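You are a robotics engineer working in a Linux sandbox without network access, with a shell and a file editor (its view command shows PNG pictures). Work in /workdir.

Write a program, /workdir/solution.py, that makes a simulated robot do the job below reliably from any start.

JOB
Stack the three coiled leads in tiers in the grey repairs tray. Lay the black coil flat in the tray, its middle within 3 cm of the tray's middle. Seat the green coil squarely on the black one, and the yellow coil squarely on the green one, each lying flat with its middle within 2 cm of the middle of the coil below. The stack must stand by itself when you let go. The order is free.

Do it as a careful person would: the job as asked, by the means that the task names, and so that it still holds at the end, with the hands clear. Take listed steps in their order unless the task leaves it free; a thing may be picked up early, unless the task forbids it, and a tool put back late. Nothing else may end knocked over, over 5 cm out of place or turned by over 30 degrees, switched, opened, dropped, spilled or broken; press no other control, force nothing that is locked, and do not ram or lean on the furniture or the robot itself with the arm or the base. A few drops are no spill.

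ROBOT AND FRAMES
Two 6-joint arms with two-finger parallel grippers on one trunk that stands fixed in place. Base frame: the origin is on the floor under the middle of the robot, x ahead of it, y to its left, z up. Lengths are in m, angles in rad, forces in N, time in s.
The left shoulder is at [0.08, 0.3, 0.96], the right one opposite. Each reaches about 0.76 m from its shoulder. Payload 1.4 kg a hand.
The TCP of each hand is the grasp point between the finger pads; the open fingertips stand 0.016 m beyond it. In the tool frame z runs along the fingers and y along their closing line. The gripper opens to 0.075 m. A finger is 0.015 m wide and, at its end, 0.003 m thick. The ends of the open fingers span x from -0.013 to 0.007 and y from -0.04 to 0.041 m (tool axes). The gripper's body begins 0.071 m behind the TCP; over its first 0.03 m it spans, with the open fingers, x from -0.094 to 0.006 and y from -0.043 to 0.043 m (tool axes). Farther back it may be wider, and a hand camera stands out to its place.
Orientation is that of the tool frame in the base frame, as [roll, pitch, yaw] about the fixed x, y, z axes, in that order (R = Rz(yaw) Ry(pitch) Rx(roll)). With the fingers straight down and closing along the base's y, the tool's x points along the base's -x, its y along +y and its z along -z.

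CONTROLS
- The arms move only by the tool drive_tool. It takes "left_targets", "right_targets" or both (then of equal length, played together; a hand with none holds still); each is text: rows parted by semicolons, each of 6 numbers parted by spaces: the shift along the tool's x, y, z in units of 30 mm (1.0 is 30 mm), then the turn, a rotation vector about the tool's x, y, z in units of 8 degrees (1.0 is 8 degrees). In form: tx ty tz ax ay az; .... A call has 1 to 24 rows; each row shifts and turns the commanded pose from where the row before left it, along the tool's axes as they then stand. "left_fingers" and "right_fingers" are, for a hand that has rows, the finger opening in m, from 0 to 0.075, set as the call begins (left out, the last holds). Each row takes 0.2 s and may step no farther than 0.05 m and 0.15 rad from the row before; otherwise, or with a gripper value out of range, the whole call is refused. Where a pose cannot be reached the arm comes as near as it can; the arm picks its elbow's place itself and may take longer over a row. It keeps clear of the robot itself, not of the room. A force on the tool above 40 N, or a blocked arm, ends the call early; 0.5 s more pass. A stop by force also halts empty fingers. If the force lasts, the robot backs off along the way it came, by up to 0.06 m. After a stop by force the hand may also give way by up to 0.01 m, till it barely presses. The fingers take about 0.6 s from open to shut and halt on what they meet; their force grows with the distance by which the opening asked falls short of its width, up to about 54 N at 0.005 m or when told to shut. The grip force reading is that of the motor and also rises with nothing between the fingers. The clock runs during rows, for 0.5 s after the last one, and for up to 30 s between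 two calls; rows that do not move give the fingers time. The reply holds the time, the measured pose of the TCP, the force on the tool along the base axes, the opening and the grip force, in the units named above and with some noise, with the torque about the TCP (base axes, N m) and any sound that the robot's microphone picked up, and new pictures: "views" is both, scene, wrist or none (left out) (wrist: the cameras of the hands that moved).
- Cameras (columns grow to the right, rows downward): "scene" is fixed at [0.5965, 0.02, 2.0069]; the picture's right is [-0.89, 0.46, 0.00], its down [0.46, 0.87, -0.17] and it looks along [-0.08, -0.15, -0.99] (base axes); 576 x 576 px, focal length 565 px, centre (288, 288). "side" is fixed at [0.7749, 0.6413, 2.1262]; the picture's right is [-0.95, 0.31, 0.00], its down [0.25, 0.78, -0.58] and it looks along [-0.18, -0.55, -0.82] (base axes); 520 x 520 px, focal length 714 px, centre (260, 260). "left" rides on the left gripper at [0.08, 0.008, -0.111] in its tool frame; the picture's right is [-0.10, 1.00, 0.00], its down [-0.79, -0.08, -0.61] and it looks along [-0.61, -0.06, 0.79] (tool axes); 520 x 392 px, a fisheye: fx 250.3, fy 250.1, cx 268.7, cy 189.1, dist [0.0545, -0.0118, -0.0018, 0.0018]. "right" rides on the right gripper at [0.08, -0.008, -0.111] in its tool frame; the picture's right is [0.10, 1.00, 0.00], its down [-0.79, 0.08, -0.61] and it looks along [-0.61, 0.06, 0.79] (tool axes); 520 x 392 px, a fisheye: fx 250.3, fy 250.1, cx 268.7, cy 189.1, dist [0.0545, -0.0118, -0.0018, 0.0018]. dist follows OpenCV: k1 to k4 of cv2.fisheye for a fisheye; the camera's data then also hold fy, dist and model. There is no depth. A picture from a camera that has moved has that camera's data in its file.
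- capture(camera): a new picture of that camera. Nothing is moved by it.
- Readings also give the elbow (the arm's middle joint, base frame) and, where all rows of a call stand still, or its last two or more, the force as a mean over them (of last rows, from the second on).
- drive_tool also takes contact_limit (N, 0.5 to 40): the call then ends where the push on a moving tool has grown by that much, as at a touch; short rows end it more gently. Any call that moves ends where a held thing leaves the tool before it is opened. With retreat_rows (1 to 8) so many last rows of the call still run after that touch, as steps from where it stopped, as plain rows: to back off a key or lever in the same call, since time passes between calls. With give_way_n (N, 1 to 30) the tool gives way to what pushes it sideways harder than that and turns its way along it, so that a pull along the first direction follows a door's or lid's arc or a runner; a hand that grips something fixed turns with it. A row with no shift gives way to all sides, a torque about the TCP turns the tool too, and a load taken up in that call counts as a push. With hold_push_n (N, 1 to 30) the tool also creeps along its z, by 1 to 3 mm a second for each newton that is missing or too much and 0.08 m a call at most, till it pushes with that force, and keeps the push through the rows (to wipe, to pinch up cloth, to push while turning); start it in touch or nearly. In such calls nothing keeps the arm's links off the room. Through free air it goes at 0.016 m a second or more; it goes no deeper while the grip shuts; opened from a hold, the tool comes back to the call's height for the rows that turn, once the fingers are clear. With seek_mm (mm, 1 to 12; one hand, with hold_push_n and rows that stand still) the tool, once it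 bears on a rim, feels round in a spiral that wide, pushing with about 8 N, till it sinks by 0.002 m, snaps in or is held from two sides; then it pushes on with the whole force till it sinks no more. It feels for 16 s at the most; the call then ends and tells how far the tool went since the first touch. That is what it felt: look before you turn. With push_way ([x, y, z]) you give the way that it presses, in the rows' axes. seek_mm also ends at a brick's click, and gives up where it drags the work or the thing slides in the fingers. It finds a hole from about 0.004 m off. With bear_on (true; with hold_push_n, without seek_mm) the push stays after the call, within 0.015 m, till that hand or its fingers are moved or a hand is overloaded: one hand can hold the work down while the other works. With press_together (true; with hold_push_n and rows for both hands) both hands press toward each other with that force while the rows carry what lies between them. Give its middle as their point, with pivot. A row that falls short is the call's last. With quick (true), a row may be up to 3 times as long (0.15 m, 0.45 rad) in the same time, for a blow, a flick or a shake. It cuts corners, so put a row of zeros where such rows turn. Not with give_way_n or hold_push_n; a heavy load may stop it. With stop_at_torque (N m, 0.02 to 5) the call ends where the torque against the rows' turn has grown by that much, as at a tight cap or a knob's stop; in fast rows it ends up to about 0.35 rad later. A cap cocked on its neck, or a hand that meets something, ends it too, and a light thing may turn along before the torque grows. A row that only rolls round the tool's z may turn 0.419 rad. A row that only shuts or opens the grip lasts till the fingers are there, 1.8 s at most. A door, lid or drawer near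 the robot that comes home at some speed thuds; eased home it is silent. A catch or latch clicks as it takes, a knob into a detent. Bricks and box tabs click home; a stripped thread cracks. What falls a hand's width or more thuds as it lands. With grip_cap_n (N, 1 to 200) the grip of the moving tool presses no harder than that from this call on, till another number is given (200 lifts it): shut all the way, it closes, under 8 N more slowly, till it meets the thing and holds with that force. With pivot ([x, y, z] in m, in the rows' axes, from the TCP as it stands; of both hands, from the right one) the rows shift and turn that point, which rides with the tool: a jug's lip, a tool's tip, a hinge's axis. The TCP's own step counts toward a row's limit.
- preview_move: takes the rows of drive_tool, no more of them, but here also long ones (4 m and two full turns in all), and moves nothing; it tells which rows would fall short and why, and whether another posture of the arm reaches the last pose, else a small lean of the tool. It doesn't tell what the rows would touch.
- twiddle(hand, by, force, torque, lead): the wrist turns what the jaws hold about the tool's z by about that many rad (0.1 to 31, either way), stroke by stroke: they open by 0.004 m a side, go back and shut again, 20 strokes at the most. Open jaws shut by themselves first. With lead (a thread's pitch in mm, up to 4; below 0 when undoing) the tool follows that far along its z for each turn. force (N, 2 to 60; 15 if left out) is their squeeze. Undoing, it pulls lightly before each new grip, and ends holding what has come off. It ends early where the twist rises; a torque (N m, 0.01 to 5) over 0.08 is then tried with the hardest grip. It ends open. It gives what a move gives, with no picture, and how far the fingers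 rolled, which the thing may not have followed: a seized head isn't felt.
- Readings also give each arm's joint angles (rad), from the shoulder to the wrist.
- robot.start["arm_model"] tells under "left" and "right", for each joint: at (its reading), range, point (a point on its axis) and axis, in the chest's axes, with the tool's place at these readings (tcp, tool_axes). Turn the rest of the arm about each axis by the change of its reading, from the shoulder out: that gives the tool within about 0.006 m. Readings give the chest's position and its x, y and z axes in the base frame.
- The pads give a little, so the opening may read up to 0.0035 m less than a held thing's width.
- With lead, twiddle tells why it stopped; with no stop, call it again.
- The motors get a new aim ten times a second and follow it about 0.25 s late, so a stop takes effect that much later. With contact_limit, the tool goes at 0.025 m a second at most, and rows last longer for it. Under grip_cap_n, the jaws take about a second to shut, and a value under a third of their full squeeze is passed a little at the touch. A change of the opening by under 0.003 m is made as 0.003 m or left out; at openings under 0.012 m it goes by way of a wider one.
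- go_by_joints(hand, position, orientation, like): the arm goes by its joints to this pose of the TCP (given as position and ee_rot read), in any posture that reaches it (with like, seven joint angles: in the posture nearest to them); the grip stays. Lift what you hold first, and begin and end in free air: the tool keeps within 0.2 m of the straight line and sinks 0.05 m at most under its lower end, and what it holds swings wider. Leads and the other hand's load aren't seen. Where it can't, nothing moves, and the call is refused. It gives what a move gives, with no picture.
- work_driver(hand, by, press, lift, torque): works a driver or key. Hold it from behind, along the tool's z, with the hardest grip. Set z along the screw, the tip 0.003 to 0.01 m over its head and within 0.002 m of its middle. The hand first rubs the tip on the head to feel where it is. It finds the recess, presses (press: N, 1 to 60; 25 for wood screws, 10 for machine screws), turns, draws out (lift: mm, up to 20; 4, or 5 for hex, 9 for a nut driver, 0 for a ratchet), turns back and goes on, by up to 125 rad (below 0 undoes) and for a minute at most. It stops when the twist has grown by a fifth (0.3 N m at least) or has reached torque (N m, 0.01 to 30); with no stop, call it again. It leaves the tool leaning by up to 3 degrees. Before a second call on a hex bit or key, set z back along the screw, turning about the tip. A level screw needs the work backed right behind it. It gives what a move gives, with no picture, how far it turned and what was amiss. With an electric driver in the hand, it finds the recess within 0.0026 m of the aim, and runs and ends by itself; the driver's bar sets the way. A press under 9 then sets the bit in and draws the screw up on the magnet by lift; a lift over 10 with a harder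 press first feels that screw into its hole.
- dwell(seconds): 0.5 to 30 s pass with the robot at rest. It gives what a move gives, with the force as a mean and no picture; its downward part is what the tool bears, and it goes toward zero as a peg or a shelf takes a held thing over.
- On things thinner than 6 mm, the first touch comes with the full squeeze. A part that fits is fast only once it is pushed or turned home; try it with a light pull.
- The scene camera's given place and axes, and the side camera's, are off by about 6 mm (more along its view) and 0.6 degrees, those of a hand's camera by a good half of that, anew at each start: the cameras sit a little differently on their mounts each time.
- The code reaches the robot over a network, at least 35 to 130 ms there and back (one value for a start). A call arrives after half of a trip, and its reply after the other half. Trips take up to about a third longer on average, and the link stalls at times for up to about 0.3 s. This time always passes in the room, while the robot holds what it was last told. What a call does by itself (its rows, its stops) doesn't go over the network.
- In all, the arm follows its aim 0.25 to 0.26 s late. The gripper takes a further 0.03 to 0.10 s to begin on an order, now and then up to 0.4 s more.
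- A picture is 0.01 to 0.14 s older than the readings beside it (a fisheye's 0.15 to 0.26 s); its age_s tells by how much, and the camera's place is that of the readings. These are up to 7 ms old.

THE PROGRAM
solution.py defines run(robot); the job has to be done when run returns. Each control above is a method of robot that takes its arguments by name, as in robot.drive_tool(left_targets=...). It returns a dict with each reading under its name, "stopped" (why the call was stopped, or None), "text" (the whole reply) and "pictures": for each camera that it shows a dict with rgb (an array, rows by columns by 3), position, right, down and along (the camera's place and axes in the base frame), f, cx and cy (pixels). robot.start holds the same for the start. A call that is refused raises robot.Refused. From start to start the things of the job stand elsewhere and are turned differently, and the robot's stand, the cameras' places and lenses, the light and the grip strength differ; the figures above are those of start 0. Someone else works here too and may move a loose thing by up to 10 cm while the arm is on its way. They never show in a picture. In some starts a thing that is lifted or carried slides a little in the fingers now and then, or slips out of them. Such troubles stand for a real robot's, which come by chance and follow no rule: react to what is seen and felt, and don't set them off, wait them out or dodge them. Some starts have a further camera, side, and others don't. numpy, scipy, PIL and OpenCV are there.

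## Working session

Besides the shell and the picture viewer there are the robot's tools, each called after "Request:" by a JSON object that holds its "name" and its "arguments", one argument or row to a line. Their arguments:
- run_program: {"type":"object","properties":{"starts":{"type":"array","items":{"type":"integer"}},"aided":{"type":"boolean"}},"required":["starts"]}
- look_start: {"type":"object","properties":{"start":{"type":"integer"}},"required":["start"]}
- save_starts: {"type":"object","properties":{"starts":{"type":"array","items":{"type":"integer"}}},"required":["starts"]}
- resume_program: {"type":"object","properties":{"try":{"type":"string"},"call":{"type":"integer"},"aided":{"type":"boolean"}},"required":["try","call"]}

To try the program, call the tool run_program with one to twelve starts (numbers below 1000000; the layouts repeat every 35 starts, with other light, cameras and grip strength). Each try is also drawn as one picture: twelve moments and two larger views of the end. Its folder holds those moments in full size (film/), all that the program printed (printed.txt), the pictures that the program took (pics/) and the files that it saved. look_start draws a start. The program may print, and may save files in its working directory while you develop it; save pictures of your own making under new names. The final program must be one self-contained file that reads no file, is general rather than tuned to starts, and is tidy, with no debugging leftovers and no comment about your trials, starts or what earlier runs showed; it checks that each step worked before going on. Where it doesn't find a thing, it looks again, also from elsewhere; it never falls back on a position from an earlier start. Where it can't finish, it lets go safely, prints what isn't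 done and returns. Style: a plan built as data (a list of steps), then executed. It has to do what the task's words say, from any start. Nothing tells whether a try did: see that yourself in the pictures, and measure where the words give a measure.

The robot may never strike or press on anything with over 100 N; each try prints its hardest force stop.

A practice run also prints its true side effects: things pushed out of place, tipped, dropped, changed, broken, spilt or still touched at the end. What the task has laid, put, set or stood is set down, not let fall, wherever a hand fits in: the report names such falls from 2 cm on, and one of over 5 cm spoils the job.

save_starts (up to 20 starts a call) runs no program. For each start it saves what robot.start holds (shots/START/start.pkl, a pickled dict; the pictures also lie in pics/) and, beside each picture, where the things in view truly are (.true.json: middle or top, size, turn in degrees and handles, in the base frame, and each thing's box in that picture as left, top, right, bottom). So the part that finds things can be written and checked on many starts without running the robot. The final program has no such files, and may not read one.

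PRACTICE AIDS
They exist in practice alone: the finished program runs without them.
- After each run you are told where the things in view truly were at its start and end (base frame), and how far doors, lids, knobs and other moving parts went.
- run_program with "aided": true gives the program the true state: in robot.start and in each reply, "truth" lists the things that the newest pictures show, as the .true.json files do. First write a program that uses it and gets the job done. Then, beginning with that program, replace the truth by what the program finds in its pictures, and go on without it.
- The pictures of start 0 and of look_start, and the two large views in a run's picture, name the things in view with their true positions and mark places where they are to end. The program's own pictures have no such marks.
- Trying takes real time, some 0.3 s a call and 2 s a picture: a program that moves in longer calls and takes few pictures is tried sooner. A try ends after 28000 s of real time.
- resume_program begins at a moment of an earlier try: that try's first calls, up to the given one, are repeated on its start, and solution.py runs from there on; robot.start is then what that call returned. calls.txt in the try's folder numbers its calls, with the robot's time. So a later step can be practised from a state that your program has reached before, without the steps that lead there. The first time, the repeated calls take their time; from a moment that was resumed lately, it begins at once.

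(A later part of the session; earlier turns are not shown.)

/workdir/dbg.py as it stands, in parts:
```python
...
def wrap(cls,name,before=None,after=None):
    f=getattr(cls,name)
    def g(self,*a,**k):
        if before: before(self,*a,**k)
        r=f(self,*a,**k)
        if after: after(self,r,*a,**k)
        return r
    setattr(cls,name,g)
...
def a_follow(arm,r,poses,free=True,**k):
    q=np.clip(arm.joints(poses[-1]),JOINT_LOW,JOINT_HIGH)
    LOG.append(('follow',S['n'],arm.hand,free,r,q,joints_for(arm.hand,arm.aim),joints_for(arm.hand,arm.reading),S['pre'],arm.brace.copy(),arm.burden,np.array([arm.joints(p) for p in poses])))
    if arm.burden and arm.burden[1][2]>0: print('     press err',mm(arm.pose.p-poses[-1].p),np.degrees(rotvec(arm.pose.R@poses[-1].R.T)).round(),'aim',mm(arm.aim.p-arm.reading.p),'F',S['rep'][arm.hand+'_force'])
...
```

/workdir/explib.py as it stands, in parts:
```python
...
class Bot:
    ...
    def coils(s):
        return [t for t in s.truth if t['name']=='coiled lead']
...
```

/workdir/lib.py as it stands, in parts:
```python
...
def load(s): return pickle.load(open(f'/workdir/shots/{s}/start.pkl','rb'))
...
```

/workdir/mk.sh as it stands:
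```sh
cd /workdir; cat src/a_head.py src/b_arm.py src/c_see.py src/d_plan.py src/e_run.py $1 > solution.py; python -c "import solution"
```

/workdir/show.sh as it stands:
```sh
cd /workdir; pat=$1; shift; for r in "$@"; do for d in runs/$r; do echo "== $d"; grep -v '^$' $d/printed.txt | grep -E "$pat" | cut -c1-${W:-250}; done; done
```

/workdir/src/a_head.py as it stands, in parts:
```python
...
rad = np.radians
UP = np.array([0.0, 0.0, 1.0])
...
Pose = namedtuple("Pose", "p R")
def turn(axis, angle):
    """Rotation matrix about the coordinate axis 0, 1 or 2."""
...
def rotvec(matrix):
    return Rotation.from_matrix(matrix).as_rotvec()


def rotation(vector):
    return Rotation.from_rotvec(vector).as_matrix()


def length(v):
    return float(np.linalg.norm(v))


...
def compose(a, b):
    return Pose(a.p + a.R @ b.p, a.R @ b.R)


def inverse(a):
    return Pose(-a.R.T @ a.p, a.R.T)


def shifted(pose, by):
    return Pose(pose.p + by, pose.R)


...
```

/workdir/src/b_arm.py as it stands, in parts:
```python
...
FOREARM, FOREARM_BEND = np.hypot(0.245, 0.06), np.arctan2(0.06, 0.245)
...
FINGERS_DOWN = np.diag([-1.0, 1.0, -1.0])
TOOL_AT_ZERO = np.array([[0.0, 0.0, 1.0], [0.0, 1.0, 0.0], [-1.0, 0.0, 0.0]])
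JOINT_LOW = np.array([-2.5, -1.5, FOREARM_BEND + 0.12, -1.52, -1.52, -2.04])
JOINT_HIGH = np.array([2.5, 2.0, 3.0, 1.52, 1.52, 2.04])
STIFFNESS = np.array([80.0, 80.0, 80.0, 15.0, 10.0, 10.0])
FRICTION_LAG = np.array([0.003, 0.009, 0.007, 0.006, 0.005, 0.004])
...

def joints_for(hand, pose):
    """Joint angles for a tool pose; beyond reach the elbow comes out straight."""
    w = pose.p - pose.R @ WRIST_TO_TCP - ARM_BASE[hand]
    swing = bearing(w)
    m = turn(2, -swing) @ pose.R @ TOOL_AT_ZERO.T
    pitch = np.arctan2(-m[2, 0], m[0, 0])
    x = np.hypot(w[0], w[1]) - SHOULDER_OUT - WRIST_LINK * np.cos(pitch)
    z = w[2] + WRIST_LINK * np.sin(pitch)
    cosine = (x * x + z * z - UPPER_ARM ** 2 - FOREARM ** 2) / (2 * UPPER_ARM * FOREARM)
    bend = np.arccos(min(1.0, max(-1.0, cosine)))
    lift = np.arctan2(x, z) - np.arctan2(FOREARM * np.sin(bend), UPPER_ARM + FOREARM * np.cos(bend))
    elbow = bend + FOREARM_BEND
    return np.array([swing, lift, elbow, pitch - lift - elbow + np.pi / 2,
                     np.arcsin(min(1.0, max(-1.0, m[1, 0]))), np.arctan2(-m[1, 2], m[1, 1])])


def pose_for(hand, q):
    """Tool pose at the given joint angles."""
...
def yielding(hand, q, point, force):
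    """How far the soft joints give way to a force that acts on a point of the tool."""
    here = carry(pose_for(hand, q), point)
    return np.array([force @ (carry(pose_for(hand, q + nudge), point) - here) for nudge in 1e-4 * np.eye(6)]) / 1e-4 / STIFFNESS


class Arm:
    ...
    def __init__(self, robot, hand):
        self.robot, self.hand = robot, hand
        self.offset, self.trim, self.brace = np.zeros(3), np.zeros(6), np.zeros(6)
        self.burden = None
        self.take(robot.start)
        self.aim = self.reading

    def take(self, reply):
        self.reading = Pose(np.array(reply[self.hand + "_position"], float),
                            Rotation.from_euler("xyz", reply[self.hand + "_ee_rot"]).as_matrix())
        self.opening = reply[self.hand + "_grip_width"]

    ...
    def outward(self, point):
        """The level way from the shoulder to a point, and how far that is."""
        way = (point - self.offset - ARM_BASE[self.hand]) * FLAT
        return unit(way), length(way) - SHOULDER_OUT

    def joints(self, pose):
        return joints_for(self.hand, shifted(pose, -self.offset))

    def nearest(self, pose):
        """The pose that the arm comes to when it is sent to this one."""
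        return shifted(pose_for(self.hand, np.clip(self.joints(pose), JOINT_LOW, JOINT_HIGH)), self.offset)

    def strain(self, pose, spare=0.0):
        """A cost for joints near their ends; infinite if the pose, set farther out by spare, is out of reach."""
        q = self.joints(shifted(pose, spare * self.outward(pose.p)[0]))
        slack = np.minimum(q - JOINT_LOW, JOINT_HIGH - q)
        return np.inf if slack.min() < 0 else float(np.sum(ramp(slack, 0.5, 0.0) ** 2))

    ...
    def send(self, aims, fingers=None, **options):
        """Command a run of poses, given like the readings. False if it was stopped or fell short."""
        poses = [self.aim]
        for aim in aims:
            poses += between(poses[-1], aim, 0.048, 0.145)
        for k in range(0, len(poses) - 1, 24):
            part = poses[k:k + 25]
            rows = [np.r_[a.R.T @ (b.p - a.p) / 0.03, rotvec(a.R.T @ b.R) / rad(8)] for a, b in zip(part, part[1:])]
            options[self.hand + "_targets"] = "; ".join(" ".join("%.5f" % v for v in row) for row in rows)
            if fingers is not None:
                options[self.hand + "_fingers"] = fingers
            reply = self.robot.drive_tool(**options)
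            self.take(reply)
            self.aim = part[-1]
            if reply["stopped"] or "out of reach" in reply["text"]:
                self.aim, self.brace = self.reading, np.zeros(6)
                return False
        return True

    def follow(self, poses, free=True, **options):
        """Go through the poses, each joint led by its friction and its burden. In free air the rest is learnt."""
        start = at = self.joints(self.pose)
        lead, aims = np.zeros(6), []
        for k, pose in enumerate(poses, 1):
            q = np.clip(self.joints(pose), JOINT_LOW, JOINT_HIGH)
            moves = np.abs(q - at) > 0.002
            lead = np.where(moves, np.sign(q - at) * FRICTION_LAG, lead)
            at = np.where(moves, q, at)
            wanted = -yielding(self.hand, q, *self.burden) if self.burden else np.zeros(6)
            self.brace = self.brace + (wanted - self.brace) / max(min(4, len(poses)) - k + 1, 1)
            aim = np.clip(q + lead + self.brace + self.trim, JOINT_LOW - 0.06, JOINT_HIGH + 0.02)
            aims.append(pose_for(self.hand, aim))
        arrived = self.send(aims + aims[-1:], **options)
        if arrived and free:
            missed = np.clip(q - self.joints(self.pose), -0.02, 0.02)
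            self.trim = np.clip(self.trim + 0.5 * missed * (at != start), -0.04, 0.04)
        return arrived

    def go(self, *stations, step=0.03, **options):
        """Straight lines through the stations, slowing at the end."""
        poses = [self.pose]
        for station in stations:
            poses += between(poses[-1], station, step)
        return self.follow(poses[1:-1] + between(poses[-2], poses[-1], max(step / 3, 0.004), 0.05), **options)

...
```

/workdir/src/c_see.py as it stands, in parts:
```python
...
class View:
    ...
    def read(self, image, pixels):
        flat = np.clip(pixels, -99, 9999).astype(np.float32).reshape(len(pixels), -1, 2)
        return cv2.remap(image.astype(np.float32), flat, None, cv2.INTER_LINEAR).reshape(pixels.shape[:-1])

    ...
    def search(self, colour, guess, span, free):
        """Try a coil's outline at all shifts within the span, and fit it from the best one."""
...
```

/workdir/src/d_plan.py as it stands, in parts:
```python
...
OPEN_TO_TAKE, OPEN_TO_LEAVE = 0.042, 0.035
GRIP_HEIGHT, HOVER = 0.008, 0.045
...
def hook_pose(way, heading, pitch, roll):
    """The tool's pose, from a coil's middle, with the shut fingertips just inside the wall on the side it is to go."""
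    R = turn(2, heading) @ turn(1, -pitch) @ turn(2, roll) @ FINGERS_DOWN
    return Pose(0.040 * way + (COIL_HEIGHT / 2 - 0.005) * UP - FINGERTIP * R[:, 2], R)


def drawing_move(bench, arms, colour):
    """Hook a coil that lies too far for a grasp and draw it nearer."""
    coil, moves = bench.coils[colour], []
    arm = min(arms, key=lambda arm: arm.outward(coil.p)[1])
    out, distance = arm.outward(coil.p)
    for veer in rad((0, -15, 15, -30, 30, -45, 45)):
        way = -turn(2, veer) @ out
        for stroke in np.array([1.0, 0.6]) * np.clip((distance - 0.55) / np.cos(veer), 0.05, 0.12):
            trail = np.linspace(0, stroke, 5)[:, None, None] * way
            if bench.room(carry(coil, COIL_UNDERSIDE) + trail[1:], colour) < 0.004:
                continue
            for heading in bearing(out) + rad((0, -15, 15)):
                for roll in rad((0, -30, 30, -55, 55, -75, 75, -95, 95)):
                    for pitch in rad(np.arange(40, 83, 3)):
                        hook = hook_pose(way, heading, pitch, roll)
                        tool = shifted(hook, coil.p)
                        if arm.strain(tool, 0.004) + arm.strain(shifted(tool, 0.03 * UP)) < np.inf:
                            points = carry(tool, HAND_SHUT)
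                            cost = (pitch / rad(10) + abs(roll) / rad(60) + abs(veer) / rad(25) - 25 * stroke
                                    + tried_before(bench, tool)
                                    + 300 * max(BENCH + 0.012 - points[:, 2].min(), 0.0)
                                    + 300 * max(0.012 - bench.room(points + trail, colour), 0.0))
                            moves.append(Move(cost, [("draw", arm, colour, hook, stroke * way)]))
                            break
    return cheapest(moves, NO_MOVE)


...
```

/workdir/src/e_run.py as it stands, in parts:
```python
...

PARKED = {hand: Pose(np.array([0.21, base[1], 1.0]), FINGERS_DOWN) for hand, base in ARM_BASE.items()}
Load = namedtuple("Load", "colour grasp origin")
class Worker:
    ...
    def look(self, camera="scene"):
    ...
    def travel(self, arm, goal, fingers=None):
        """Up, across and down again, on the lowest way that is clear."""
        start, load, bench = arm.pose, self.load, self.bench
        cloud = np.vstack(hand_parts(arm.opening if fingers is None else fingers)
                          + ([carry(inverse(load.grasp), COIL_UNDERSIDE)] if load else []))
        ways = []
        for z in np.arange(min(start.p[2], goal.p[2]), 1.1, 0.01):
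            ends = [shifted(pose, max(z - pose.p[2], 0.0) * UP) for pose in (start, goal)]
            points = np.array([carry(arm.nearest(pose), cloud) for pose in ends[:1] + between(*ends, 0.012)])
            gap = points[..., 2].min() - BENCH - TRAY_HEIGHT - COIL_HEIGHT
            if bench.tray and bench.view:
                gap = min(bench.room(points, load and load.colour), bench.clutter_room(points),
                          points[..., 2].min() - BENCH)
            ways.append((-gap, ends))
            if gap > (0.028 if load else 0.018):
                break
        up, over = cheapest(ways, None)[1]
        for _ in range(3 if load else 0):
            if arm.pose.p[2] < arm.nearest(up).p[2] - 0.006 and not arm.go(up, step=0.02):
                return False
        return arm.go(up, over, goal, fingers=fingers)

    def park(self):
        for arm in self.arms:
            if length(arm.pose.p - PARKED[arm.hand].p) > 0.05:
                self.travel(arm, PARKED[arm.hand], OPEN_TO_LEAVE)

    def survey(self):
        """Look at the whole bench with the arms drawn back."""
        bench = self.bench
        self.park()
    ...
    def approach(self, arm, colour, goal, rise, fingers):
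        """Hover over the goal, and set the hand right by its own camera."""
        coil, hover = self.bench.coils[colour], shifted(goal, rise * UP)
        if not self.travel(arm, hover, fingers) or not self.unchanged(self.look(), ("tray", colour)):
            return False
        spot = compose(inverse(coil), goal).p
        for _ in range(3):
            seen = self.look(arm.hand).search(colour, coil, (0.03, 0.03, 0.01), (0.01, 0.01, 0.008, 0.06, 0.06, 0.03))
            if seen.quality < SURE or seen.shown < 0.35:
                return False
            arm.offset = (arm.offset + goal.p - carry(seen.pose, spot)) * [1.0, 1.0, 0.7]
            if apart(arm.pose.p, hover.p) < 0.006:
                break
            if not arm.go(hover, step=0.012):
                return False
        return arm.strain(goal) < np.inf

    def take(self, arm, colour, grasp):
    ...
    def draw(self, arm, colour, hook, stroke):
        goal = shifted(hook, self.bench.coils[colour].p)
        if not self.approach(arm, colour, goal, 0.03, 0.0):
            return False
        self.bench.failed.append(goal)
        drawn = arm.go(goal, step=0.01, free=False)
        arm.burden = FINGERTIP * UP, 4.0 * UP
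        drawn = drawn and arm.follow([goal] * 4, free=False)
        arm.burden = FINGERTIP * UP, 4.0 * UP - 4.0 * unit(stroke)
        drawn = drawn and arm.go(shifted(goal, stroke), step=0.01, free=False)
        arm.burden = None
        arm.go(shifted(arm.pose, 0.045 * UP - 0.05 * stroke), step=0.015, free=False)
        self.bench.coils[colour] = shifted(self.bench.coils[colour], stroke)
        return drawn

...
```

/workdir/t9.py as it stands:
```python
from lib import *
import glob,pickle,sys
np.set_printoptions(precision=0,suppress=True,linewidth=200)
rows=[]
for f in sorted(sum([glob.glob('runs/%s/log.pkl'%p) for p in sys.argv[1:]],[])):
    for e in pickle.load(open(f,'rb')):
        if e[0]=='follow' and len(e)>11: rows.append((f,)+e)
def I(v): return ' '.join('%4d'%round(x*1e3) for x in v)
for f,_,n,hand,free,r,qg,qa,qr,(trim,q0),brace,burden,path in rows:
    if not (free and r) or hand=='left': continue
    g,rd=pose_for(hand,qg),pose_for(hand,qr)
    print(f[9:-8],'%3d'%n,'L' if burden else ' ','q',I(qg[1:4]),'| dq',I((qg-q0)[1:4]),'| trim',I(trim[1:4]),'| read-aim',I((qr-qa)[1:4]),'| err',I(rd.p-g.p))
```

```bash
cd /workdir; python - <<'E'
import re
s=open('src/b_arm.py').read()
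s=s.replace('''JOINT_LOW = np.array([-2.5, -1.5, FOREARM_BEND + 0.12, -1.52, -1.52, -2.04])
JOINT_HIGH = np.array([2.5, 2.0, 3.0, 1.52, 1.52, 2.04])
''','''LEAST_BEND = 0.24
JOINT_LOW = np.array([-2.5, -1.5, FOREARM_BEND + LEAST_BEND, -1.5, -1.5, -2.02])
JOINT_HIGH = np.array([2.5, 2.0, 3.0, 1.5, 1.5, 2.02])
JOINT_LEEWAY = np.array([0.03, 0.03, 0.05, 0.025, 0.025, 0.025])
''')
s=s.replace('''def joints_for(hand, pose):
    """Joint angles for a tool pose; beyond reach the elbow comes out straight."""''','''def joints_for(hand, pose, least_bend=0.0):
    """Joint angles for a tool pose; beyond reach the elbow comes out at its least bend."""''')
s=s.replace("bend = np.arccos(min(1.0, max(-1.0, cosine)))","bend = max(least_bend, np.arccos(min(1.0, max(-1.0, cosine))))")
s=s.replace('''        self.offset, self.trim, self.brace = np.zeros(3), np.zeros(6), np.zeros(6)
        self.burden = None
''','''        self.offset, self.trim, self.brace = np.zeros(3), np.zeros(3), np.zeros(6)
        self.burden, self.in_step = None, False
''')
s=s.replace('''    def joints(self, pose):
        return joints_for(self.hand, shifted(pose, -self.offset))

    def nearest(self, pose):
        """The pose that the arm comes to when it is sent to this one."""
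        return shifted(pose_for(self.hand, np.clip(self.joints(pose), JOINT_LOW, JOINT_HIGH)), self.offset)
''','''    def joints(self, pose, least_bend=0.0):
        return joints_for(self.hand, shifted(pose, -self.offset), least_bend)

    def posture(self, pose):
        """The joint angles that the arm takes for a pose. Where it is too short, the hand leans outward."""
        if self.joints(pose)[2] < JOINT_LOW[2]:
            axis, lean = np.cross(self.outward(pose.p)[0], UP), 0.0
            for step in rad(12.0) / 2 ** np.arange(7):
                lean += step * (self.joints(Pose(pose.p, rotation((lean + step) * axis) @ pose.R))[2] < JOINT_LOW[2])
            pose = Pose(pose.p, rotation(lean * axis) @ pose.R)
        return np.clip(self.joints(pose, LEAST_BEND), JOINT_LOW, JOINT_HIGH)

    def nearest(self, pose):
        """The pose that the arm comes to when it is sent to this one."""
        return shifted(pose_for(self.hand, self.posture(pose)), self.offset)
''')
s=s.replace("self.aim, self.brace = self.reading, np.zeros(6)\n","self.aim, self.brace, self.in_step = self.reading, np.zeros(6), False\n")
a=s.index('    def follow(');b=s.index('    def go(')
s=s[:a]+'''    def rest_at(self, pose):
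        """Go to a pose nearby by the joints, which also brings the commanded pose into step with the aim."""
        self.aim, self.in_step = shifted(pose, -self.offset), True
        self.take(self.robot.go_by_joints(hand=self.hand, position=self.aim.p.tolist(),
                                          orientation=Rotation.from_matrix(self.aim.R).as_euler("xyz").tolist()))

    def follow(self, poses, free=True, **options):
        """Go through the poses, each joint led by its friction and its burden. In free air the rest is learnt."""
        at, lead, aims = self.joints(self.pose), np.zeros(6), []
        for k, pose in enumerate(poses, 1):
            q = self.posture(pose)
            moves = np.abs(q - at) > 0.002
            lead = np.where(moves, np.sign(q - at) * FRICTION_LAG, lead)
            at = np.where(moves, q, at)
            wanted = -yielding(self.hand, q, *self.burden) if self.burden else np.zeros(6)
            self.brace = self.brace + (wanted - self.brace) / max(min(4, len(poses)) - k + 1, 1)
            aim = shifted(pose_for(self.hand, q + lead + self.brace), self.trim)
            aim = joints_for(self.hand, aim, LEAST_BEND - JOINT_LEEWAY[2])
            aims.append(pose_for(self.hand, np.clip(aim, JOINT_LOW - JOINT_LEEWAY, JOINT_HIGH + JOINT_LEEWAY)))
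        arrived = self.send(aims + aims[-1:], **options)
        if arrived and free:
            missed = pose_for(self.hand, q).p - self.reading.p
            self.trim = np.clip(self.trim + 0.6 * missed, -0.015, 0.015)
        return arrived

'''+s[b:]
open('src/b_arm.py','w').write(s)

s=open('src/e_run.py').read()
s=s.replace("Pose(np.array([0.21, base[1], 1.0]), FINGERS_DOWN)","Pose(np.array([0.24, base[1], 1.01]), turn(1, -rad(12)) @ FINGERS_DOWN)")
s=s.replace("if gap > (0.028 if load else 0.018):","if gap > (0.028 if load else 0.034):")
s=s.replace('''                self.travel(arm, PARKED[arm.hand], OPEN_TO_LEAVE)
''','''                self.travel(arm, PARKED[arm.hand], OPEN_TO_LEAVE)
            if not arm.in_step:
                arm.rest_at(PARKED[arm.hand])
            arm.trim = np.zeros(3)
''')
s=s.replace("self.approach(arm, colour, goal, 0.03, 0.0)","self.approach(arm, colour, goal, HOVER, 0.0)")
s=s.replace("        return arm.strain(goal) < np.inf\n","        return length(rotvec(arm.nearest(goal).R.T @ goal.R)) < rad(6)\n")
open('src/e_run.py','w').write(s)

s=open('src/d_plan.py').read()
s=s.replace("Pose(0.040 * way","Pose(0.036 * way")
s=s.replace("if arm.strain(tool, 0.004) + arm.strain(shifted(tool, 0.03 * UP)) < np.inf:","if arm.strain(shifted(tool, 0.015 * UP), 0.012) < np.inf:")
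open('src/d_plan.py','w').write(s)

s=open('dbg.py').read()
s=s.replace("q=np.clip(arm.joints(poses[-1]),JOINT_LOW,JOINT_HIGH)","q=arm.posture(poses[-1])")
s=s.replace("joints_for(arm.hand,arm.reading),S['pre']","np.delete(np.array(S['rep'][arm.hand+'_joint angles']),2)-[0,0,0,0,np.pi/2,0],S['pre']")
s=s.replace("np.array([arm.joints(p) for p in poses])))","np.array([arm.posture(p) for p in poses]),joints_for(arm.hand,arm.reading)))")
open('dbg.py','w').write(s)
open('x1.py','w').write('''
def a_approach(w,r,arm,c,goal,rise,fingers):
    if not r: return
    coil=w.bench.coils[c];out=arm.outward(goal.p)[0]
    for d in (.09*UP-.03*out,.06*UP-.06*out,.06*UP,.03*UP,rise*UP):
        arm.go(shifted(goal,d),step=.02);arm.send([arm.aim]*2)
        w.look(arm.hand).search(c,coil,(.02,.02,.01),(.02,.02,.02,.06,.06,.03))
wrap(Worker,'approach',after=a_approach)
def inhand(w,tag):
    arm=[a for a in w.arms if a.burden][0];arm.send([arm.aim]*2);print('   inhand',tag)
    w.look(arm.hand).search(w.load.colour,compose(arm.pose,inverse(w.load.grasp)),(.015,.015,.01),(.01,.01,.01,.1,.1,.03))
wrap(Worker,'take',after=lambda w,r,*a:r and inhand(w,'grip'))
wrap(Worker,'set_down',lambda w,*a:inhand(w,'hover'))
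''')
E
python -c "
import pickle;s=pickle.load(open('shots/0/start.pkl','rb'));print([k for k in s])"
cat dbg.py x1.py > dbgx.py; sh mk.sh dbgx.py; timeout 900 python t6.py '[0,9,17,24]' | cut -c1-250
```

```text
['stopped', 'text', 'clock', 'left_position', 'left_ee_rot', 'left_force', 'left_ft_torque', 'left_grip_width', 'left_grip_force', 'left_joint angles', 'left_elbow', 'right_position', 'right_ee_rot', 'right_force', 'right_ft_torque', 'right_grip_width', 'right_grip_force', 'right_joint angles', 'right_elbow', 'chest position', 'chest axes', 'pictures', 'arm_model']
 0 y0.70 L p47 t0/4 c5.0 | R p35 t0/0 c1.8 | drawr g52 roll-55 120mm gap39 low20, R p47 t0/0 c1.7 1s
 9 y0.71 L p47 t0/6 c2.1 | R p42 t0/0 c1.7 | drawr g55 roll55 120mm gap97 low20, R p47 t0/0 c2.1 1s
17 y0.74 L p47 t14/20 c8.5 | R p47 t18/22 c9.1 | drawr g61 roll75 120mm gap52 low21, drawr g46 roll0 90mm gap140 low20, R p47 t18/20 c8.8 5s
24 y0.69 L p47 t0/0 c1.8 | R p47 t10/14 c7.4 | drawr g52 roll55 120mm gap77 low20, R p47 t12/14 c7.3 1s
```

Request:
{"name": "run_program", "arguments": {
  "starts": [9,5,17,24],
  "aided": true
}}

```text
start 9: the program ran to its end; ended at 182 s after 137 calls; force stops 0; side effects: none; picture: runs/012_start9/film.png
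truly, at the start (base frame, m): coiled lead middle [0.56, 0.273, 0.915], turned -45.0 degrees; repairs tray top [0.588, 0.0, 0.904], turned -90.0 degrees; coiled lead middle [0.448, -0.24, 0.915], turned -114.0 degrees; coiled lead middle [0.802, -0.353, 0.915], turned -179.0 degrees; case lid middle [0.132, -0.567, 1.06], turned to 0.0 degrees (shut 0.0, open 88.0); rear case latch middle [0.221, -0.576, 1.174], turned to -0.0 degrees (shut 0.0, open 80.0); offcut of cable middle [0.388, -0.453, 0.883]; microphone case middle [0.149, -0.646, 1.074], turned -168.0 degrees; front case latch middle [0.054, -0.612, 1.174], turned to -0.0 degrees (shut 0.0, open 80.0); foil pack middle [0.21, -0.655, 0.715], turned -80.0 degrees; headphone stand middle [0.1, -0.816, 1.056], turned -22.0 degrees; headphones middle [0.1, -0.816, 1.074], turned -22.0 degrees; manual middle [0.566, -0.62, 0.904], turned -76.0 degrees; remote control middle [0.576, -0.65, 0.915], turned -20.0 degrees; channel four level knob middle [0.671, 0.519, 0.944], turned to 110.0 degrees (shut 0.0, open 270.0)
truly, at the end (base frame, m): coiled lead middle [0.587, -0.005, 0.919], turned -87.0 degrees; repairs tray top [0.59, 0.0, 0.904], turned -90.0 degrees; coiled lead middle [0.587, -0.007, 0.95], turned 169.0 degrees; coiled lead middle [0.581, -0.015, 0.98], turned -164.0 degrees; offcut of cable middle [0.388, -0.453, 0.883]; case lid middle [0.132, -0.567, 1.06], turned to 0.0 degrees (shut 0.0, open 88.0); rear case latch middle [0.221, -0.576, 1.174], turned to -0.0 degrees (shut 0.0, open 80.0); microphone case middle [0.149, -0.646, 1.074], turned -168.0 degrees; front case latch middle [0.054, -0.612, 1.174], turned to -0.0 degrees (shut 0.0, open 80.0)
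truly, parts that move: case lid turns from 0 (shut) to 88 (open) degrees: 0 at the start, 0 to 0 on the way, 0 at the end; rear case latch turns from 0 (shut) to 80 (open) degrees: -0 at the start, -0 to -0 on the way, -0 at the end; front case latch turns from 0 (shut) to 80 (open) degrees: -0 at the start, -0 to -0 on the way, -0 at the end; channel four level knob turns from 0 (shut) to 270 (open) degrees: 110 at the start, 110 to 110 on the way, 110 at the end; channel four bass knob turns from 0 (shut) to 270 (open) degrees: 70 at the start, 70 to 70 on the way, 70 at the end; channel four treble knob turns from 0 (shut) to 270 (open) degrees: 135 at the start, 135 to 135 on the way, 135 at the end; channel three level knob turns from 0 (shut) to 270 (open) degrees: 160 at the start, 160 to 160 on the way, 160 at the end; channel three bass knob turns from 0 (shut) to 270 (open) degrees: 110 at the start, 110 to 110 on the way, 110 at the end

start 5: the program ran to its end; ended at 180 s after 134 calls; force stops 0; side effects: none; picture: runs/012_start5/film.png
truly, at the start (base frame, m): coiled lead middle [0.511, 0.267, 0.915], turned 33.0 degrees; repairs tray top [0.57, -0.041, 0.904], turned -90.0 degrees; coiled lead middle [0.503, -0.342, 0.915], turned -17.0 degrees; coiled lead middle [0.797, -0.287, 0.915], turned 137.0 degrees; offcut of cable middle [0.438, -0.603, 0.883]; repairs tray middle [0.57, -0.041, 0.925], turned -90.0 degrees; channel four level knob middle [0.653, 0.477, 0.944], turned to 110.0 degrees (shut 0.0, open 270.0); channel three level knob middle [0.653, 0.527, 0.944], turned to 160.0 degrees (shut 0.0, open 270.0); channel four bass knob middle [0.696, 0.477, 0.944], turned to 70.0 degrees (shut 0.0, open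 270.0); channel two level knob middle [0.653, 0.577, 0.944], turned to 135.0 degrees (shut 0.0, open 270.0)
truly, at the end (base frame, m): coiled lead middle [0.576, -0.046, 0.919], turned 71.0 degrees; repairs tray top [0.575, -0.042, 0.904], turned -90.0 degrees; coiled lead middle [0.575, -0.05, 0.95], turned -65.0 degrees; coiled lead middle [0.572, -0.051, 0.98], turned 154.0 degrees; offcut of cable middle [0.438, -0.603, 0.883]; case lid middle [0.182, -0.717, 1.06], turned to 0.0 degrees (shut 0.0, open 88.0); repairs tray middle [0.575, -0.042, 0.925], turned -90.0 degrees
truly, parts that move: channel four level knob turns from 0 (shut) to 270 (open) degrees: 110 at the start, 110 to 110 on the way, 110 at the end; channel three level knob turns from 0 (shut) to 270 (open) degrees: 160 at the start, 160 to 160 on the way, 160 at the end; channel four bass knob turns from 0 (shut) to 270 (open) degrees: 70 at the start, 70 to 70 on the way, 70 at the end; channel two level knob turns from 0 (shut) to 270 (open) degrees: 135 at the start, 135 to 135 on the way, 135 at the end; channel four treble knob turns from 0 (shut) to 270 (open) degrees: 135 at the start, 135 to 135 on the way, 135 at the end; channel three bass knob turns from 0 (shut) to 270 (open) degrees: 110 at the start, 110 to 110 on the way, 110 at the end; channel three treble knob turns from 0 (shut) to 270 (open) degrees: 70 at the start, 70 to 70 on the way, 70 at the end; channel four input slides from 0 (shut) to 0 (open) mm: -0 at the start, -0 to -0 on the way, -0 at the end

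start 17: the program ran to its end; ended at 237 s after 178 calls; force stops 0; side effects: none; picture: runs/012_start17/film.png
truly, at the start (base frame, m): coiled lead middle [0.58, 0.335, 0.915], turned -72.0 degrees; repairs tray top [0.697, 0.0, 0.904], turned -90.0 degrees; coiled lead middle [0.499, -0.273, 0.915], turned 93.0 degrees; coiled lead middle [0.802, -0.327, 0.915], turned 80.0 degrees; case lid middle [0.132, -0.567, 1.06], turned to 0.0 degrees (shut 0.0, open 88.0); offcut of cable middle [0.388, -0.453, 0.883]; microphone case middle [0.149, -0.646, 1.074], turned -168.0 degrees; foil pack middle [0.21, -0.655, 0.715], turned -80.0 degrees; manual middle [0.566, -0.62, 0.904], turned -76.0 degrees; remote control middle [0.576, -0.65, 0.915], turned -20.0 degrees
truly, at the end (base frame, m): coiled lead middle [0.686, 0.01, 0.919], turned -4.0 degrees; repairs tray top [0.698, 0.0, 0.904], turned -90.0 degrees; coiled lead middle [0.691, 0.009, 0.95], turned 80.0 degrees; coiled lead middle [0.687, 0.012, 0.98], turned 113.0 degrees; offcut of cable middle [0.388, -0.453, 0.883]; case lid middle [0.132, -0.567, 1.06], turned to 0.0 degrees (shut 0.0, open 88.0); microphone case middle [0.149, -0.646, 1.074], turned -168.0 degrees
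truly, parts that move: case lid turns from 0 (shut) to 88 (open) degrees: 0 at the start, 0 to 0 on the way, 0 at the end; channel four level knob turns from 0 (shut) to 270 (open) degrees: 110 at the start, 110 to 110 on the way, 110 at the end; channel three level knob turns from 0 (shut) to 270 (open) degrees: 160 at the start, 160 to 160 on the way, 160 at the end; channel four bass knob turns from 0 (shut) to 270 (open) degrees: 70 at the start, 70 to 70 on the way, 70 at the end; channel three bass knob turns from 0 (shut) to 270 (open) degrees: 110 at the start, 110 to 110 on the way, 110 at the end; channel two level knob turns from 0 (shut) to 270 (open) degrees: 135 at the start, 135 to 135 on the way, 135 at the end; channel four treble knob turns from 0 (shut) to 270 (open) degrees: 135 at the start, 135 to 135 on the way, 135 at the end; channel three treble knob turns from 0 (shut) to 270 (open) degrees: 70 at the start, 70 to 70 on the way, 70 at the end

start 24: the program ran to its end; ended at 186 s after 144 calls; force stops 0; side effects: none; picture: runs/012_start24/film.png
truly, at the start (base frame, m): coiled lead middle [0.604, 0.388, 0.915], turned 116.0 degrees; repairs tray top [0.57, 0.154, 0.904], turned -90.0 degrees; coiled lead middle [0.534, -0.208, 0.915], turned 5.0 degrees; coiled lead middle [0.75, -0.111, 0.915], turned -87.0 degrees; offcut of cable middle [0.438, -0.453, 0.883]; repairs tray middle [0.57, 0.154, 0.925], turned -90.0 degrees; case lid middle [0.182, -0.567, 1.06], turned to 0.0 degrees (shut 0.0, open 88.0); foil pack middle [0.26, -0.655, 0.715], turned -80.0 degrees; microphone case middle [0.199, -0.646, 1.074], turned -168.0 degrees; manual middle [0.616, -0.62, 0.904], turned -76.0 degrees
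truly, at the end (base frame, m): coiled lead middle [0.575, 0.157, 0.919], turned 120.0 degrees; repairs tray top [0.577, 0.155, 0.904], turned -89.0 degrees; coiled lead middle [0.577, 0.153, 0.95], turned -8.0 degrees; coiled lead middle [0.569, 0.146, 0.98], turned -50.0 degrees; case lid middle [0.182, -0.567, 1.06], turned to 0.0 degrees (shut 0.0, open 88.0); offcut of cable middle [0.438, -0.453, 0.883]; repairs tray middle [0.577, 0.155, 0.925], turned -89.0 degrees; microphone case middle [0.199, -0.646, 1.074], turned -168.0 degrees
truly, parts that move: case lid turns from 0 (shut) to 88 (open) degrees: 0 at the start, 0 to 0 on the way, 0 at the end; channel four level knob turns from 0 (shut) to 270 (open) degrees: 110 at the start, 110 to 110 on the way, 110 at the end; channel four bass knob turns from 0 (shut) to 270 (open) degrees: 70 at the start, 70 to 70 on the way, 70 at the end; channel four treble knob turns from 0 (shut) to 270 (open) degrees: 135 at the start, 135 to 135 on the way, 135 at the end; channel three level knob turns from 0 (shut) to 270 (open) degrees: 160 at the start, 160 to 160 on the way, 160 at the end; channel three bass knob turns from 0 (shut) to 270 (open) degrees: 110 at the start, 110 to 110 on the way, 110 at the end; channel four input slides from 0 (shut) to 0 (open) mm: -0 at the start, -0 to -0 on the way, -0 at the end; channel three treble knob turns from 0 (shut) to 270 (open) degrees: 70 at the start, 70 to 70 on the way, 70 at the end
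```

```bash
cd /workdir; W=130 sh show.sh 'TAKE|DRAW|LAY|see|inhand|set_down|CHANGED|!!|press|take' '012_start9'; cat t7.py
```

```text
== runs/012_start9
 TAKE left black angle -25 pitch 47 reach 0.468
    see@8 wrist black d [17 11 -3] [-2. -1. -0.] q0.95 s1.00 
    see@10 wrist black d [1 0 -2] [-2.  0. -0.] q0.92 s0.90 
    see@13 wrist black d [0 -2 -1] [-3. -1. -0.] q0.99 s0.70 
    see@16 wrist black d [2 2 -3] [-2. -1. -0.] q0.96 s1.00 
    see@19 wrist black d [0 -1 -2] [-2. -0. -0.] q0.99 s0.68 
    see@22 wrist black d [0 1 -3] [-1. -0. -0.] q0.97 s0.95 
    see@25 wrist black d [0 0 -2] [-2. -0. -0.] q0.91 s0.98 
   take -> True w 0.0148 err [3 -1 2] read z 925 F [1.1, -0.2, 1.9]
   inhand grip
    see@29 wrist black d [9 3 -2] [-2. -3. -0.] q0.87 s0.77 
 LAY left black tray
    see@32 scene black d [5 -3 0] [-0. -0. -1.] q0.96 s0.60 [575 -19 995]T[590 -6 995] tilt 5
   inhand hover
    see@34 wrist black d [10 -2 -1] [-4. -1. -0.] q0.96 s0.78 
   set_down [571 -17 919] tilt 0 reach 0.584 offset [-12 -14 0]
 TAKE right green angle 76 pitch 42 reach 0.355
   CHANGED
   take -> False w 0.0421 err [2 -2 45] read z 968 F [-0.1, 0.6, 2.0]
 TAKE right green angle 104 pitch 42 reach 0.329
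    see@47 wrist green d [17 17 6] [ 2. -1. -0.] q1.00 s0.93 
    see@49 wrist green d [0 0 1] [ 1. -0. -0.] q0.99 s0.97 
    see@52 wrist green d [2 1 3] [ 1. -2. -0.] q0.97 s0.83 
    see@55 wrist green d [1 0 3] [ 2. -1. -0.] q1.05 s0.93 
    see@58 wrist green d [1 2 1] [ 1. -0. -0.] q0.96 s1.00 
    see@61 wrist green d [0 0 2] [ 1.  0. -0.] q1.01 s0.90 
    see@64 wrist green d [1 0 2] [ 1. -0. -0.] q0.99 s0.95 
   take -> True w 0.0226 err [1 -1 0] read z 926 F [-0.3, -0.8, 1.1]
   inhand grip
    see@68 wrist green d [0 3 0] [ 2. -0. -0.] q1.03 s0.83 
 LAY right green black
    see@71 scene green d [-1 1 0] [-0. -0. -0.] q0.91 s0.67 [564 -18 978]T[583 -7 972] tilt 4
   inhand hover
    see@73 wrist green d [4 2 -1] [ 1. -2. -0.] q0.97 s0.83 
   set_down [568 -18 949] tilt 0 reach 0.584 offset [-18 -15 -4]
 DRAW right yellow pitch 55 roll 75 [-120 9 0] reach 0.725
    see@82 wrist yellow d [3 3 13] [ 3. -4. -0.] q0.93 s0.83 
    see@85 wrist yellow d [0 4 11] [ 2. -4.  0.] q1.02 s0.93 
    see@88 wrist yellow d [-2 2 9] [ 2. -3. -0.] q0.93 s1.00 
    see@91 wrist yellow d [2 2 9] [ 2. -3.  0.] q0.97 s1.00 
    see@94 wrist yellow d [1 0 6] [ 2. -3.  0.] q0.94 s0.83 
    see@97 wrist yellow d [2 2 9] [ 2. -3.  0.] q0.96 s1.00 
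     press err [2 -1 1] [-0. -1. -0.] aim [-19 1 -43] F [6.5, -0.8, 4.8]
     press err [3 0 0] [-0. -1. -0.] aim [-31 2 -46] F [7.6, 0.3, 3.4]
 TAKE right yellow angle 76 pitch 47 reach 0.608
    see@106 wrist yellow d [-1 -5 0] [ 2. -3. -0.] q0.95 s0.97 
    see@109 wrist yellow d [1 2 8] [ 1. -3. -0.] q0.94 s1.00 
    see@112 wrist yellow d [1 2 7] [ 2. -3. -0.] q0.93 s0.95 
    see@115 wrist yellow d [2 0 7] [ 1. -2. -0.] q0.93 s0.90 
    see@118 wrist yellow d [0 0 5] [ 2. -3. -0.] q0.92 s0.92 
    see@121 wrist yellow d [0 0 5] [ 1. -4. -0.] q0.93 s1.00 
   take -> True w 0.0234 err [1 -2 -3] read z 926 F [0.8, -0.4, 0.4]
   inhand grip
    see@125 wrist yellow d [2 1 4] [ 2. -4.  0.] q0.96 s0.85 
 LAY right yellow green
    see@129 scene yellow d [5 -1 0] [-0. -1.  2.] q0.98 s0.63 [571 -24 997]T[583 -14 998] tilt 2
   inhand hover
    see@131 wrist yellow d [1 1 3] [ 2. -4.  0.] q0.95 s0.85 
   set_down [568 -21 979] tilt 0 reach 0.578 offset [-13 -14 -5]
exec(open('lib.py').read())
import glob,os
def cases(pattern,want=None):
    for f in sorted(glob.glob(f'runs/{pattern}/log.pkl')):
        d=os.path.dirname(f)
        for e in pickle.load(open(f,'rb')):
            if e[0]!='search': continue
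            _,n,pic,origin,m,c,g,a,r,q,tr=e[:11];wrist='dist' in pic
            if want and not want(wrist,c,n,d): continue
            if 'png' in pic: pic=dict(pic,rgb=cv2.imdecode(pic['png'],1))
            else:
                fs=[x for x in glob.glob(f'{d}/pics/*.png') if np.allclose(json.load(open(x[:-4]+'.json'))['position'],pic['position'],atol=1e-4)]
                pic=dict(pic,rgb=cv2.imread(sorted(fs)[0])[...,::-1].copy())
            v=View(pic,origin-pic['position']);m=np.unpackbits(m)[:v.open.size].reshape(v.open.shape)>0;m[:125]&=('010_' not in d);v.open[m]=0
            yield d,n,v,c,Pose(*g),a,Pose(*r),q,tr
if __name__=='__main__':
    ims=[]
    for d,n,v,c,g,a,r,q,tr in cases(sys.argv[1],lambda w,c,n,d:w and c in sys.argv[2]):
        f=v.search(c,g,*a);print(d,n,'old',((r.p-g.p)*1e3).round(),'%.2f'%q[0],'new',((f.pose.p-g.p)*1e3).round(),np.degrees(rotvec(f.pose.R@g.R.T)).round(),'q%.2f s%.2f'%f[1:])
        im=draw(v,[(c,f.pose,(0,0,255))],1)[:220];ims.append(im);ims.append(cv2.cvtColor((v.solid(c,1900)*255).astype(np.uint8),cv2.COLOR_GRAY2BGR)[:220])
    ims=ims[:24]
    while len(ims)%4: ims.append(ims[0]*0)
    cv2.imwrite('v/t.png',np.vstack([np.hstack(ims[k:k+4]) for k in range(0,len(ims),4)]))
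```

```bash
cd /workdir; sed -i 's/brace,burden,path in rows/brace,burden,path,qp in rows/' t8.py t9.py; python t8.py '012*' | cut -c1-600; python t9.py '012_start17' | awk 'NR%1==0' | cut -c1-150 | head -70
```

```text
162
0 57 fric -0.0028 load 0.0000 (k=0.0) hand 0.0000 const 0.0011 rms 0.3124 mad 0.0026 range th 0.0 0.0
      012_start17 left 6 0.001 0.4211;      012_start17 right 11 -0.0021 0.0035;      012_start24 left 3 -0.0757 0.4015;      012_start24 right 10 0.0006 0.0027;      012_start5 left 4 0.1727 0.6049;      012_start5 right 5 0.0023 0.0031;      012_start9 left 5 0.4749 0.5349;      012_start9 right 13 0.0002 0.0017;
1 128 fric -0.0144 load 0.0128 (k=77.9) hand 0.0425 const -0.0140 rms 0.0081 mad 0.0036 range th 0.128 0.587
      012_start17 left 11 -0.0035 0.0087;      012_start17 right 28 -0.0037 0.0077;      012_start24 left 10 -0.0033 0.0057;      012_start24 right 22 0.0001 0.0058;      012_start5 left 7 -0.0034 0.0084;      012_start5 right 20 -0.0021 0.0064;      012_start9 left 8 -0.0031 0.0036;      012_start9 right 22 0.0063 0.0091;
2 156 fric -0.0082 load 0.0143 (k=69.7) hand -0.0696 const 0.0172 rms 0.0132 mad 0.0066 range th 0.248 0.359
      012_start17 left 13 -0.0015 0.0082;      012_start17 right 33 0.0008 0.0107;      012_start24 left 12 0.0116 0.0082;      012_start24 right 26 -0.0017 0.0106;      012_start5 left 11 0.0009 0.0073;      012_start5 right 24 -0.0004 0.0103;      012_start9 left 10 0.0016 0.01;      012_start9 right 27 -0.0108 0.0191;
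3 152 fric -0.0073 load 0.1087 (k=9.2) hand 0.0997 const -0.0007 rms 0.0083 mad 0.0047 range th 0.004 0.11
      012_start17 left 13 -0.0005 0.0065;      012_start17 right 31 0.0008 0.007;      012_start24 left 11 -0.0079 0.0052;      012_start24 right 27 -0.0003 0.0075;      012_start5 left 11 -0.0005 0.0067;      012_start5 right 24 -0.0008 0.0067;      012_start9 left 10 -0.0013 0.0065;      012_start9 right 25 0.0051 0.0112;
4 51 fric -0.0424 load -2.6648 (k=-0.4) hand 44.2750 const 0.0388 rms 0.3484 mad 0.1597 range th -0.022 0.017
      012_start17 left 5 -0.1853 0.3871;      012_start17 right 10 -0.0616 0.288;      012_start24 left 3 0.0305 0.2065;      012_start24 right 9 0.0156 0.3838;      012_start5 left 3 -0.1351 0.4095;      012_start5 right 8 -0.0611 0.3529;      012_start9 left 3 0.1816 0.2867;      012_start9 right 10 -0.017 0.3282;
5 61 fric -0.0052 load 0.1170 (k=8.5) hand -0.1747 const -0.0001 rms 0.4678 mad 0.0028 range th -0.019 0.016
      012_start17 left 6 -0.4525 0.8455;      012_start17 right 11 -0.0023 0.0042;      012_start24 left 3 0.0258 0.2712;      012_start24 right 11 -0.0 0.0023;      012_start5 left 4 -0.4919 0.9645;      012_start5 right 9 0.0019 0.0027;      012_start9 left 5 0.5563 0.534;      012_start9 right 12 -0.0003 0.0023;
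start17   3   q -367 1987 1312 | dq -389  401 -215 | trim    0    0 | read-aim   -3   -1    8 | err   -2    0    0
start17  49   q  326 1652  417 | dq  702 -339 -896 | trim    0    0 | read-aim  -19    4    6 | err  -28 -121   10
start17  52   q  265 1730  406 | dq  -51   66  -10 | trim    0    0 | read-aim   10  -12   13 | err  -26 -123    9
start17  54   q  133 1709  562 | dq -140  -10  150 | trim    0    0 | read-aim   18    0   -2 | err  -27 -125    8
start17  57   q   32 1937  438 | dq -112  239 -131 | trim    0    1 | read-aim   17  -20   19 | err  -31 -127   11
start17  60   q  255 1682  464 | dq  216 -239    7 | trim    0    0 | read-aim  -14    7   -1 | err  -30 -126   11
start17  63   q  275 1776  349 | dq   28   91 -120 | trim    1    0 | read-aim  -11   -4    5 | err  -28 -124    9
start17  66   q  263 1731  406 | dq  -12  -47   59 | trim    1    0 | read-aim   15    3    2 | err  -28 -125    8
start17  74   q -433 2023 1342 | dq -684  470  762 | trim    1    1 | read-aim    0   -4    9 | err   -1   -3    2
start17  77   q  328 1642  455 | dq  767 -379 -890 | trim    0    0 | read-aim   -7   -5    5 | err  -43 -136   11
start17  80   q  204 1614  608 | dq -124  -32  156 | trim    0    1 | read-aim   15    4   -6 | err  -41 -134   12
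start17  83   q  101 1853  477 | dq -110  245 -133 | trim   -1    1 | read-aim   13  -12    8 | err  -45 -139   14
start17  86   q  325 1580  519 | dq  222 -266   34 | trim    0    1 | read-aim   -6    6   -6 | err  -42 -137   13
start17  89   q  342 1677  404 | dq   18  100 -118 | trim    0    0 | read-aim  -14   -9   14 | err  -43 -136   15
start17  92   q  332 1630  461 | dq   -3  -48   49 | trim    0   -1 | read-aim   10    5    1 | err  -41 -134   10
start17  99 L q  329 1406  694 | dq  -45 -340  385 | trim    0    0 | read-aim   29   12   12 | err  -41 -137    7
start17 100 L q  968  643  422 | dq  626 -759 -278 | trim    0    4 | read-aim   41  -22   57 | err  -33   66   -1
start17 102 L q  972  615  481 | dq  -36   51   -2 | trim   -1    5 | read-aim   26   16   31 | err  -32   60   -1
start17 111   q -470 2037 1366 | dq -1516 1652  749 | trim    0    7 | read-aim    8   -9    7 | err    1    0    7
start17 113   q 1066  536  647 | dq 1527 -1465 -742 | trim    0    0 | read-aim   30  -39   24 | err   -9   67    8
start17 116   q 1105  480  642 | dq   16  -18  -28 | trim    0    2 | read-aim    8  -51   31 | err  -10   66   21
start17 118   q  935  604  711 | dq -186  188   35 | trim    0   -4 | read-aim   17   -4   -6 | err  -12   66    1
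start17 121   q  716 1114  420 | dq -204  447 -253 | trim    1    2 | read-aim   16   -6   11 | err  -12   68    7
start17 124   q 1084  480  641 | dq  362 -630  207 | trim    0    4 | read-aim  -22   29   -4 | err  -12   66   16
start17 127   q 1127  480  643 | dq   37   32  -24 | trim    0    1 | read-aim   -1  -13   12 | err  -11   68    8
start17 130   q 1105  480  642 | dq  -55   60  -36 | trim    0    3 | read-aim   27  -16   14 | err  -11   66    5
start17 137   q -442 2024 1349 | dq -939  518 1092 | trim    0    7 | read-aim    5  -12   12 | err    0    0    8
start17 139   q  781  956  597 | dq 1217 -1031 -782 | trim    0    0 | read-aim   17  -43   41 | err   -1  -54    6
start17 142   q  783  960  592 | dq   -5   39  -38 | trim    0   -3 | read-aim   15  -30   29 | err   -1  -57    1
start17 144   q  645 1017  674 | dq -142   68   72 | trim    0   -3 | read-aim   21  -20    3 | err    0  -59   -4
start17 147   q  499 1365  472 | dq -156  347 -199 | trim    0    0 | read-aim   20  -18   17 | err   -1  -57   -1
start17 150   q  793  886  656 | dq  285 -470  174 | trim    0    2 | read-aim  -14    7   -1 | err   -2  -56    6
start17 153   q  781 1026  528 | dq   -4  144 -139 | trim   -1   -1 | read-aim    9  -16   17 | err   -1  -57    3
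start17 156   q  784  962  590 | dq    1  -54   53 | trim    0   -2 | read-aim    0    3   -4 | err    0  -59    1
start17 163 L q  903  480  946 | dq  119 -660  541 | trim    0   -2 | read-aim    4   10   36 | err   -5  -55   -2
start17 164 L q  973  587  510 | dq   83   80 -439 | trim    0    0 | read-aim    8    5   60 | err   28  -67    6
start17 166 L q  944  641  485 | dq  -40  102  -79 | trim    0   -2 | read-aim   20   15   53 | err   33  -71   -7
start17 177   q -441 2036 1338 | dq -1475 1637  733 | trim    1    3 | read-aim    2   -6    9 | err    3   -2    4
```

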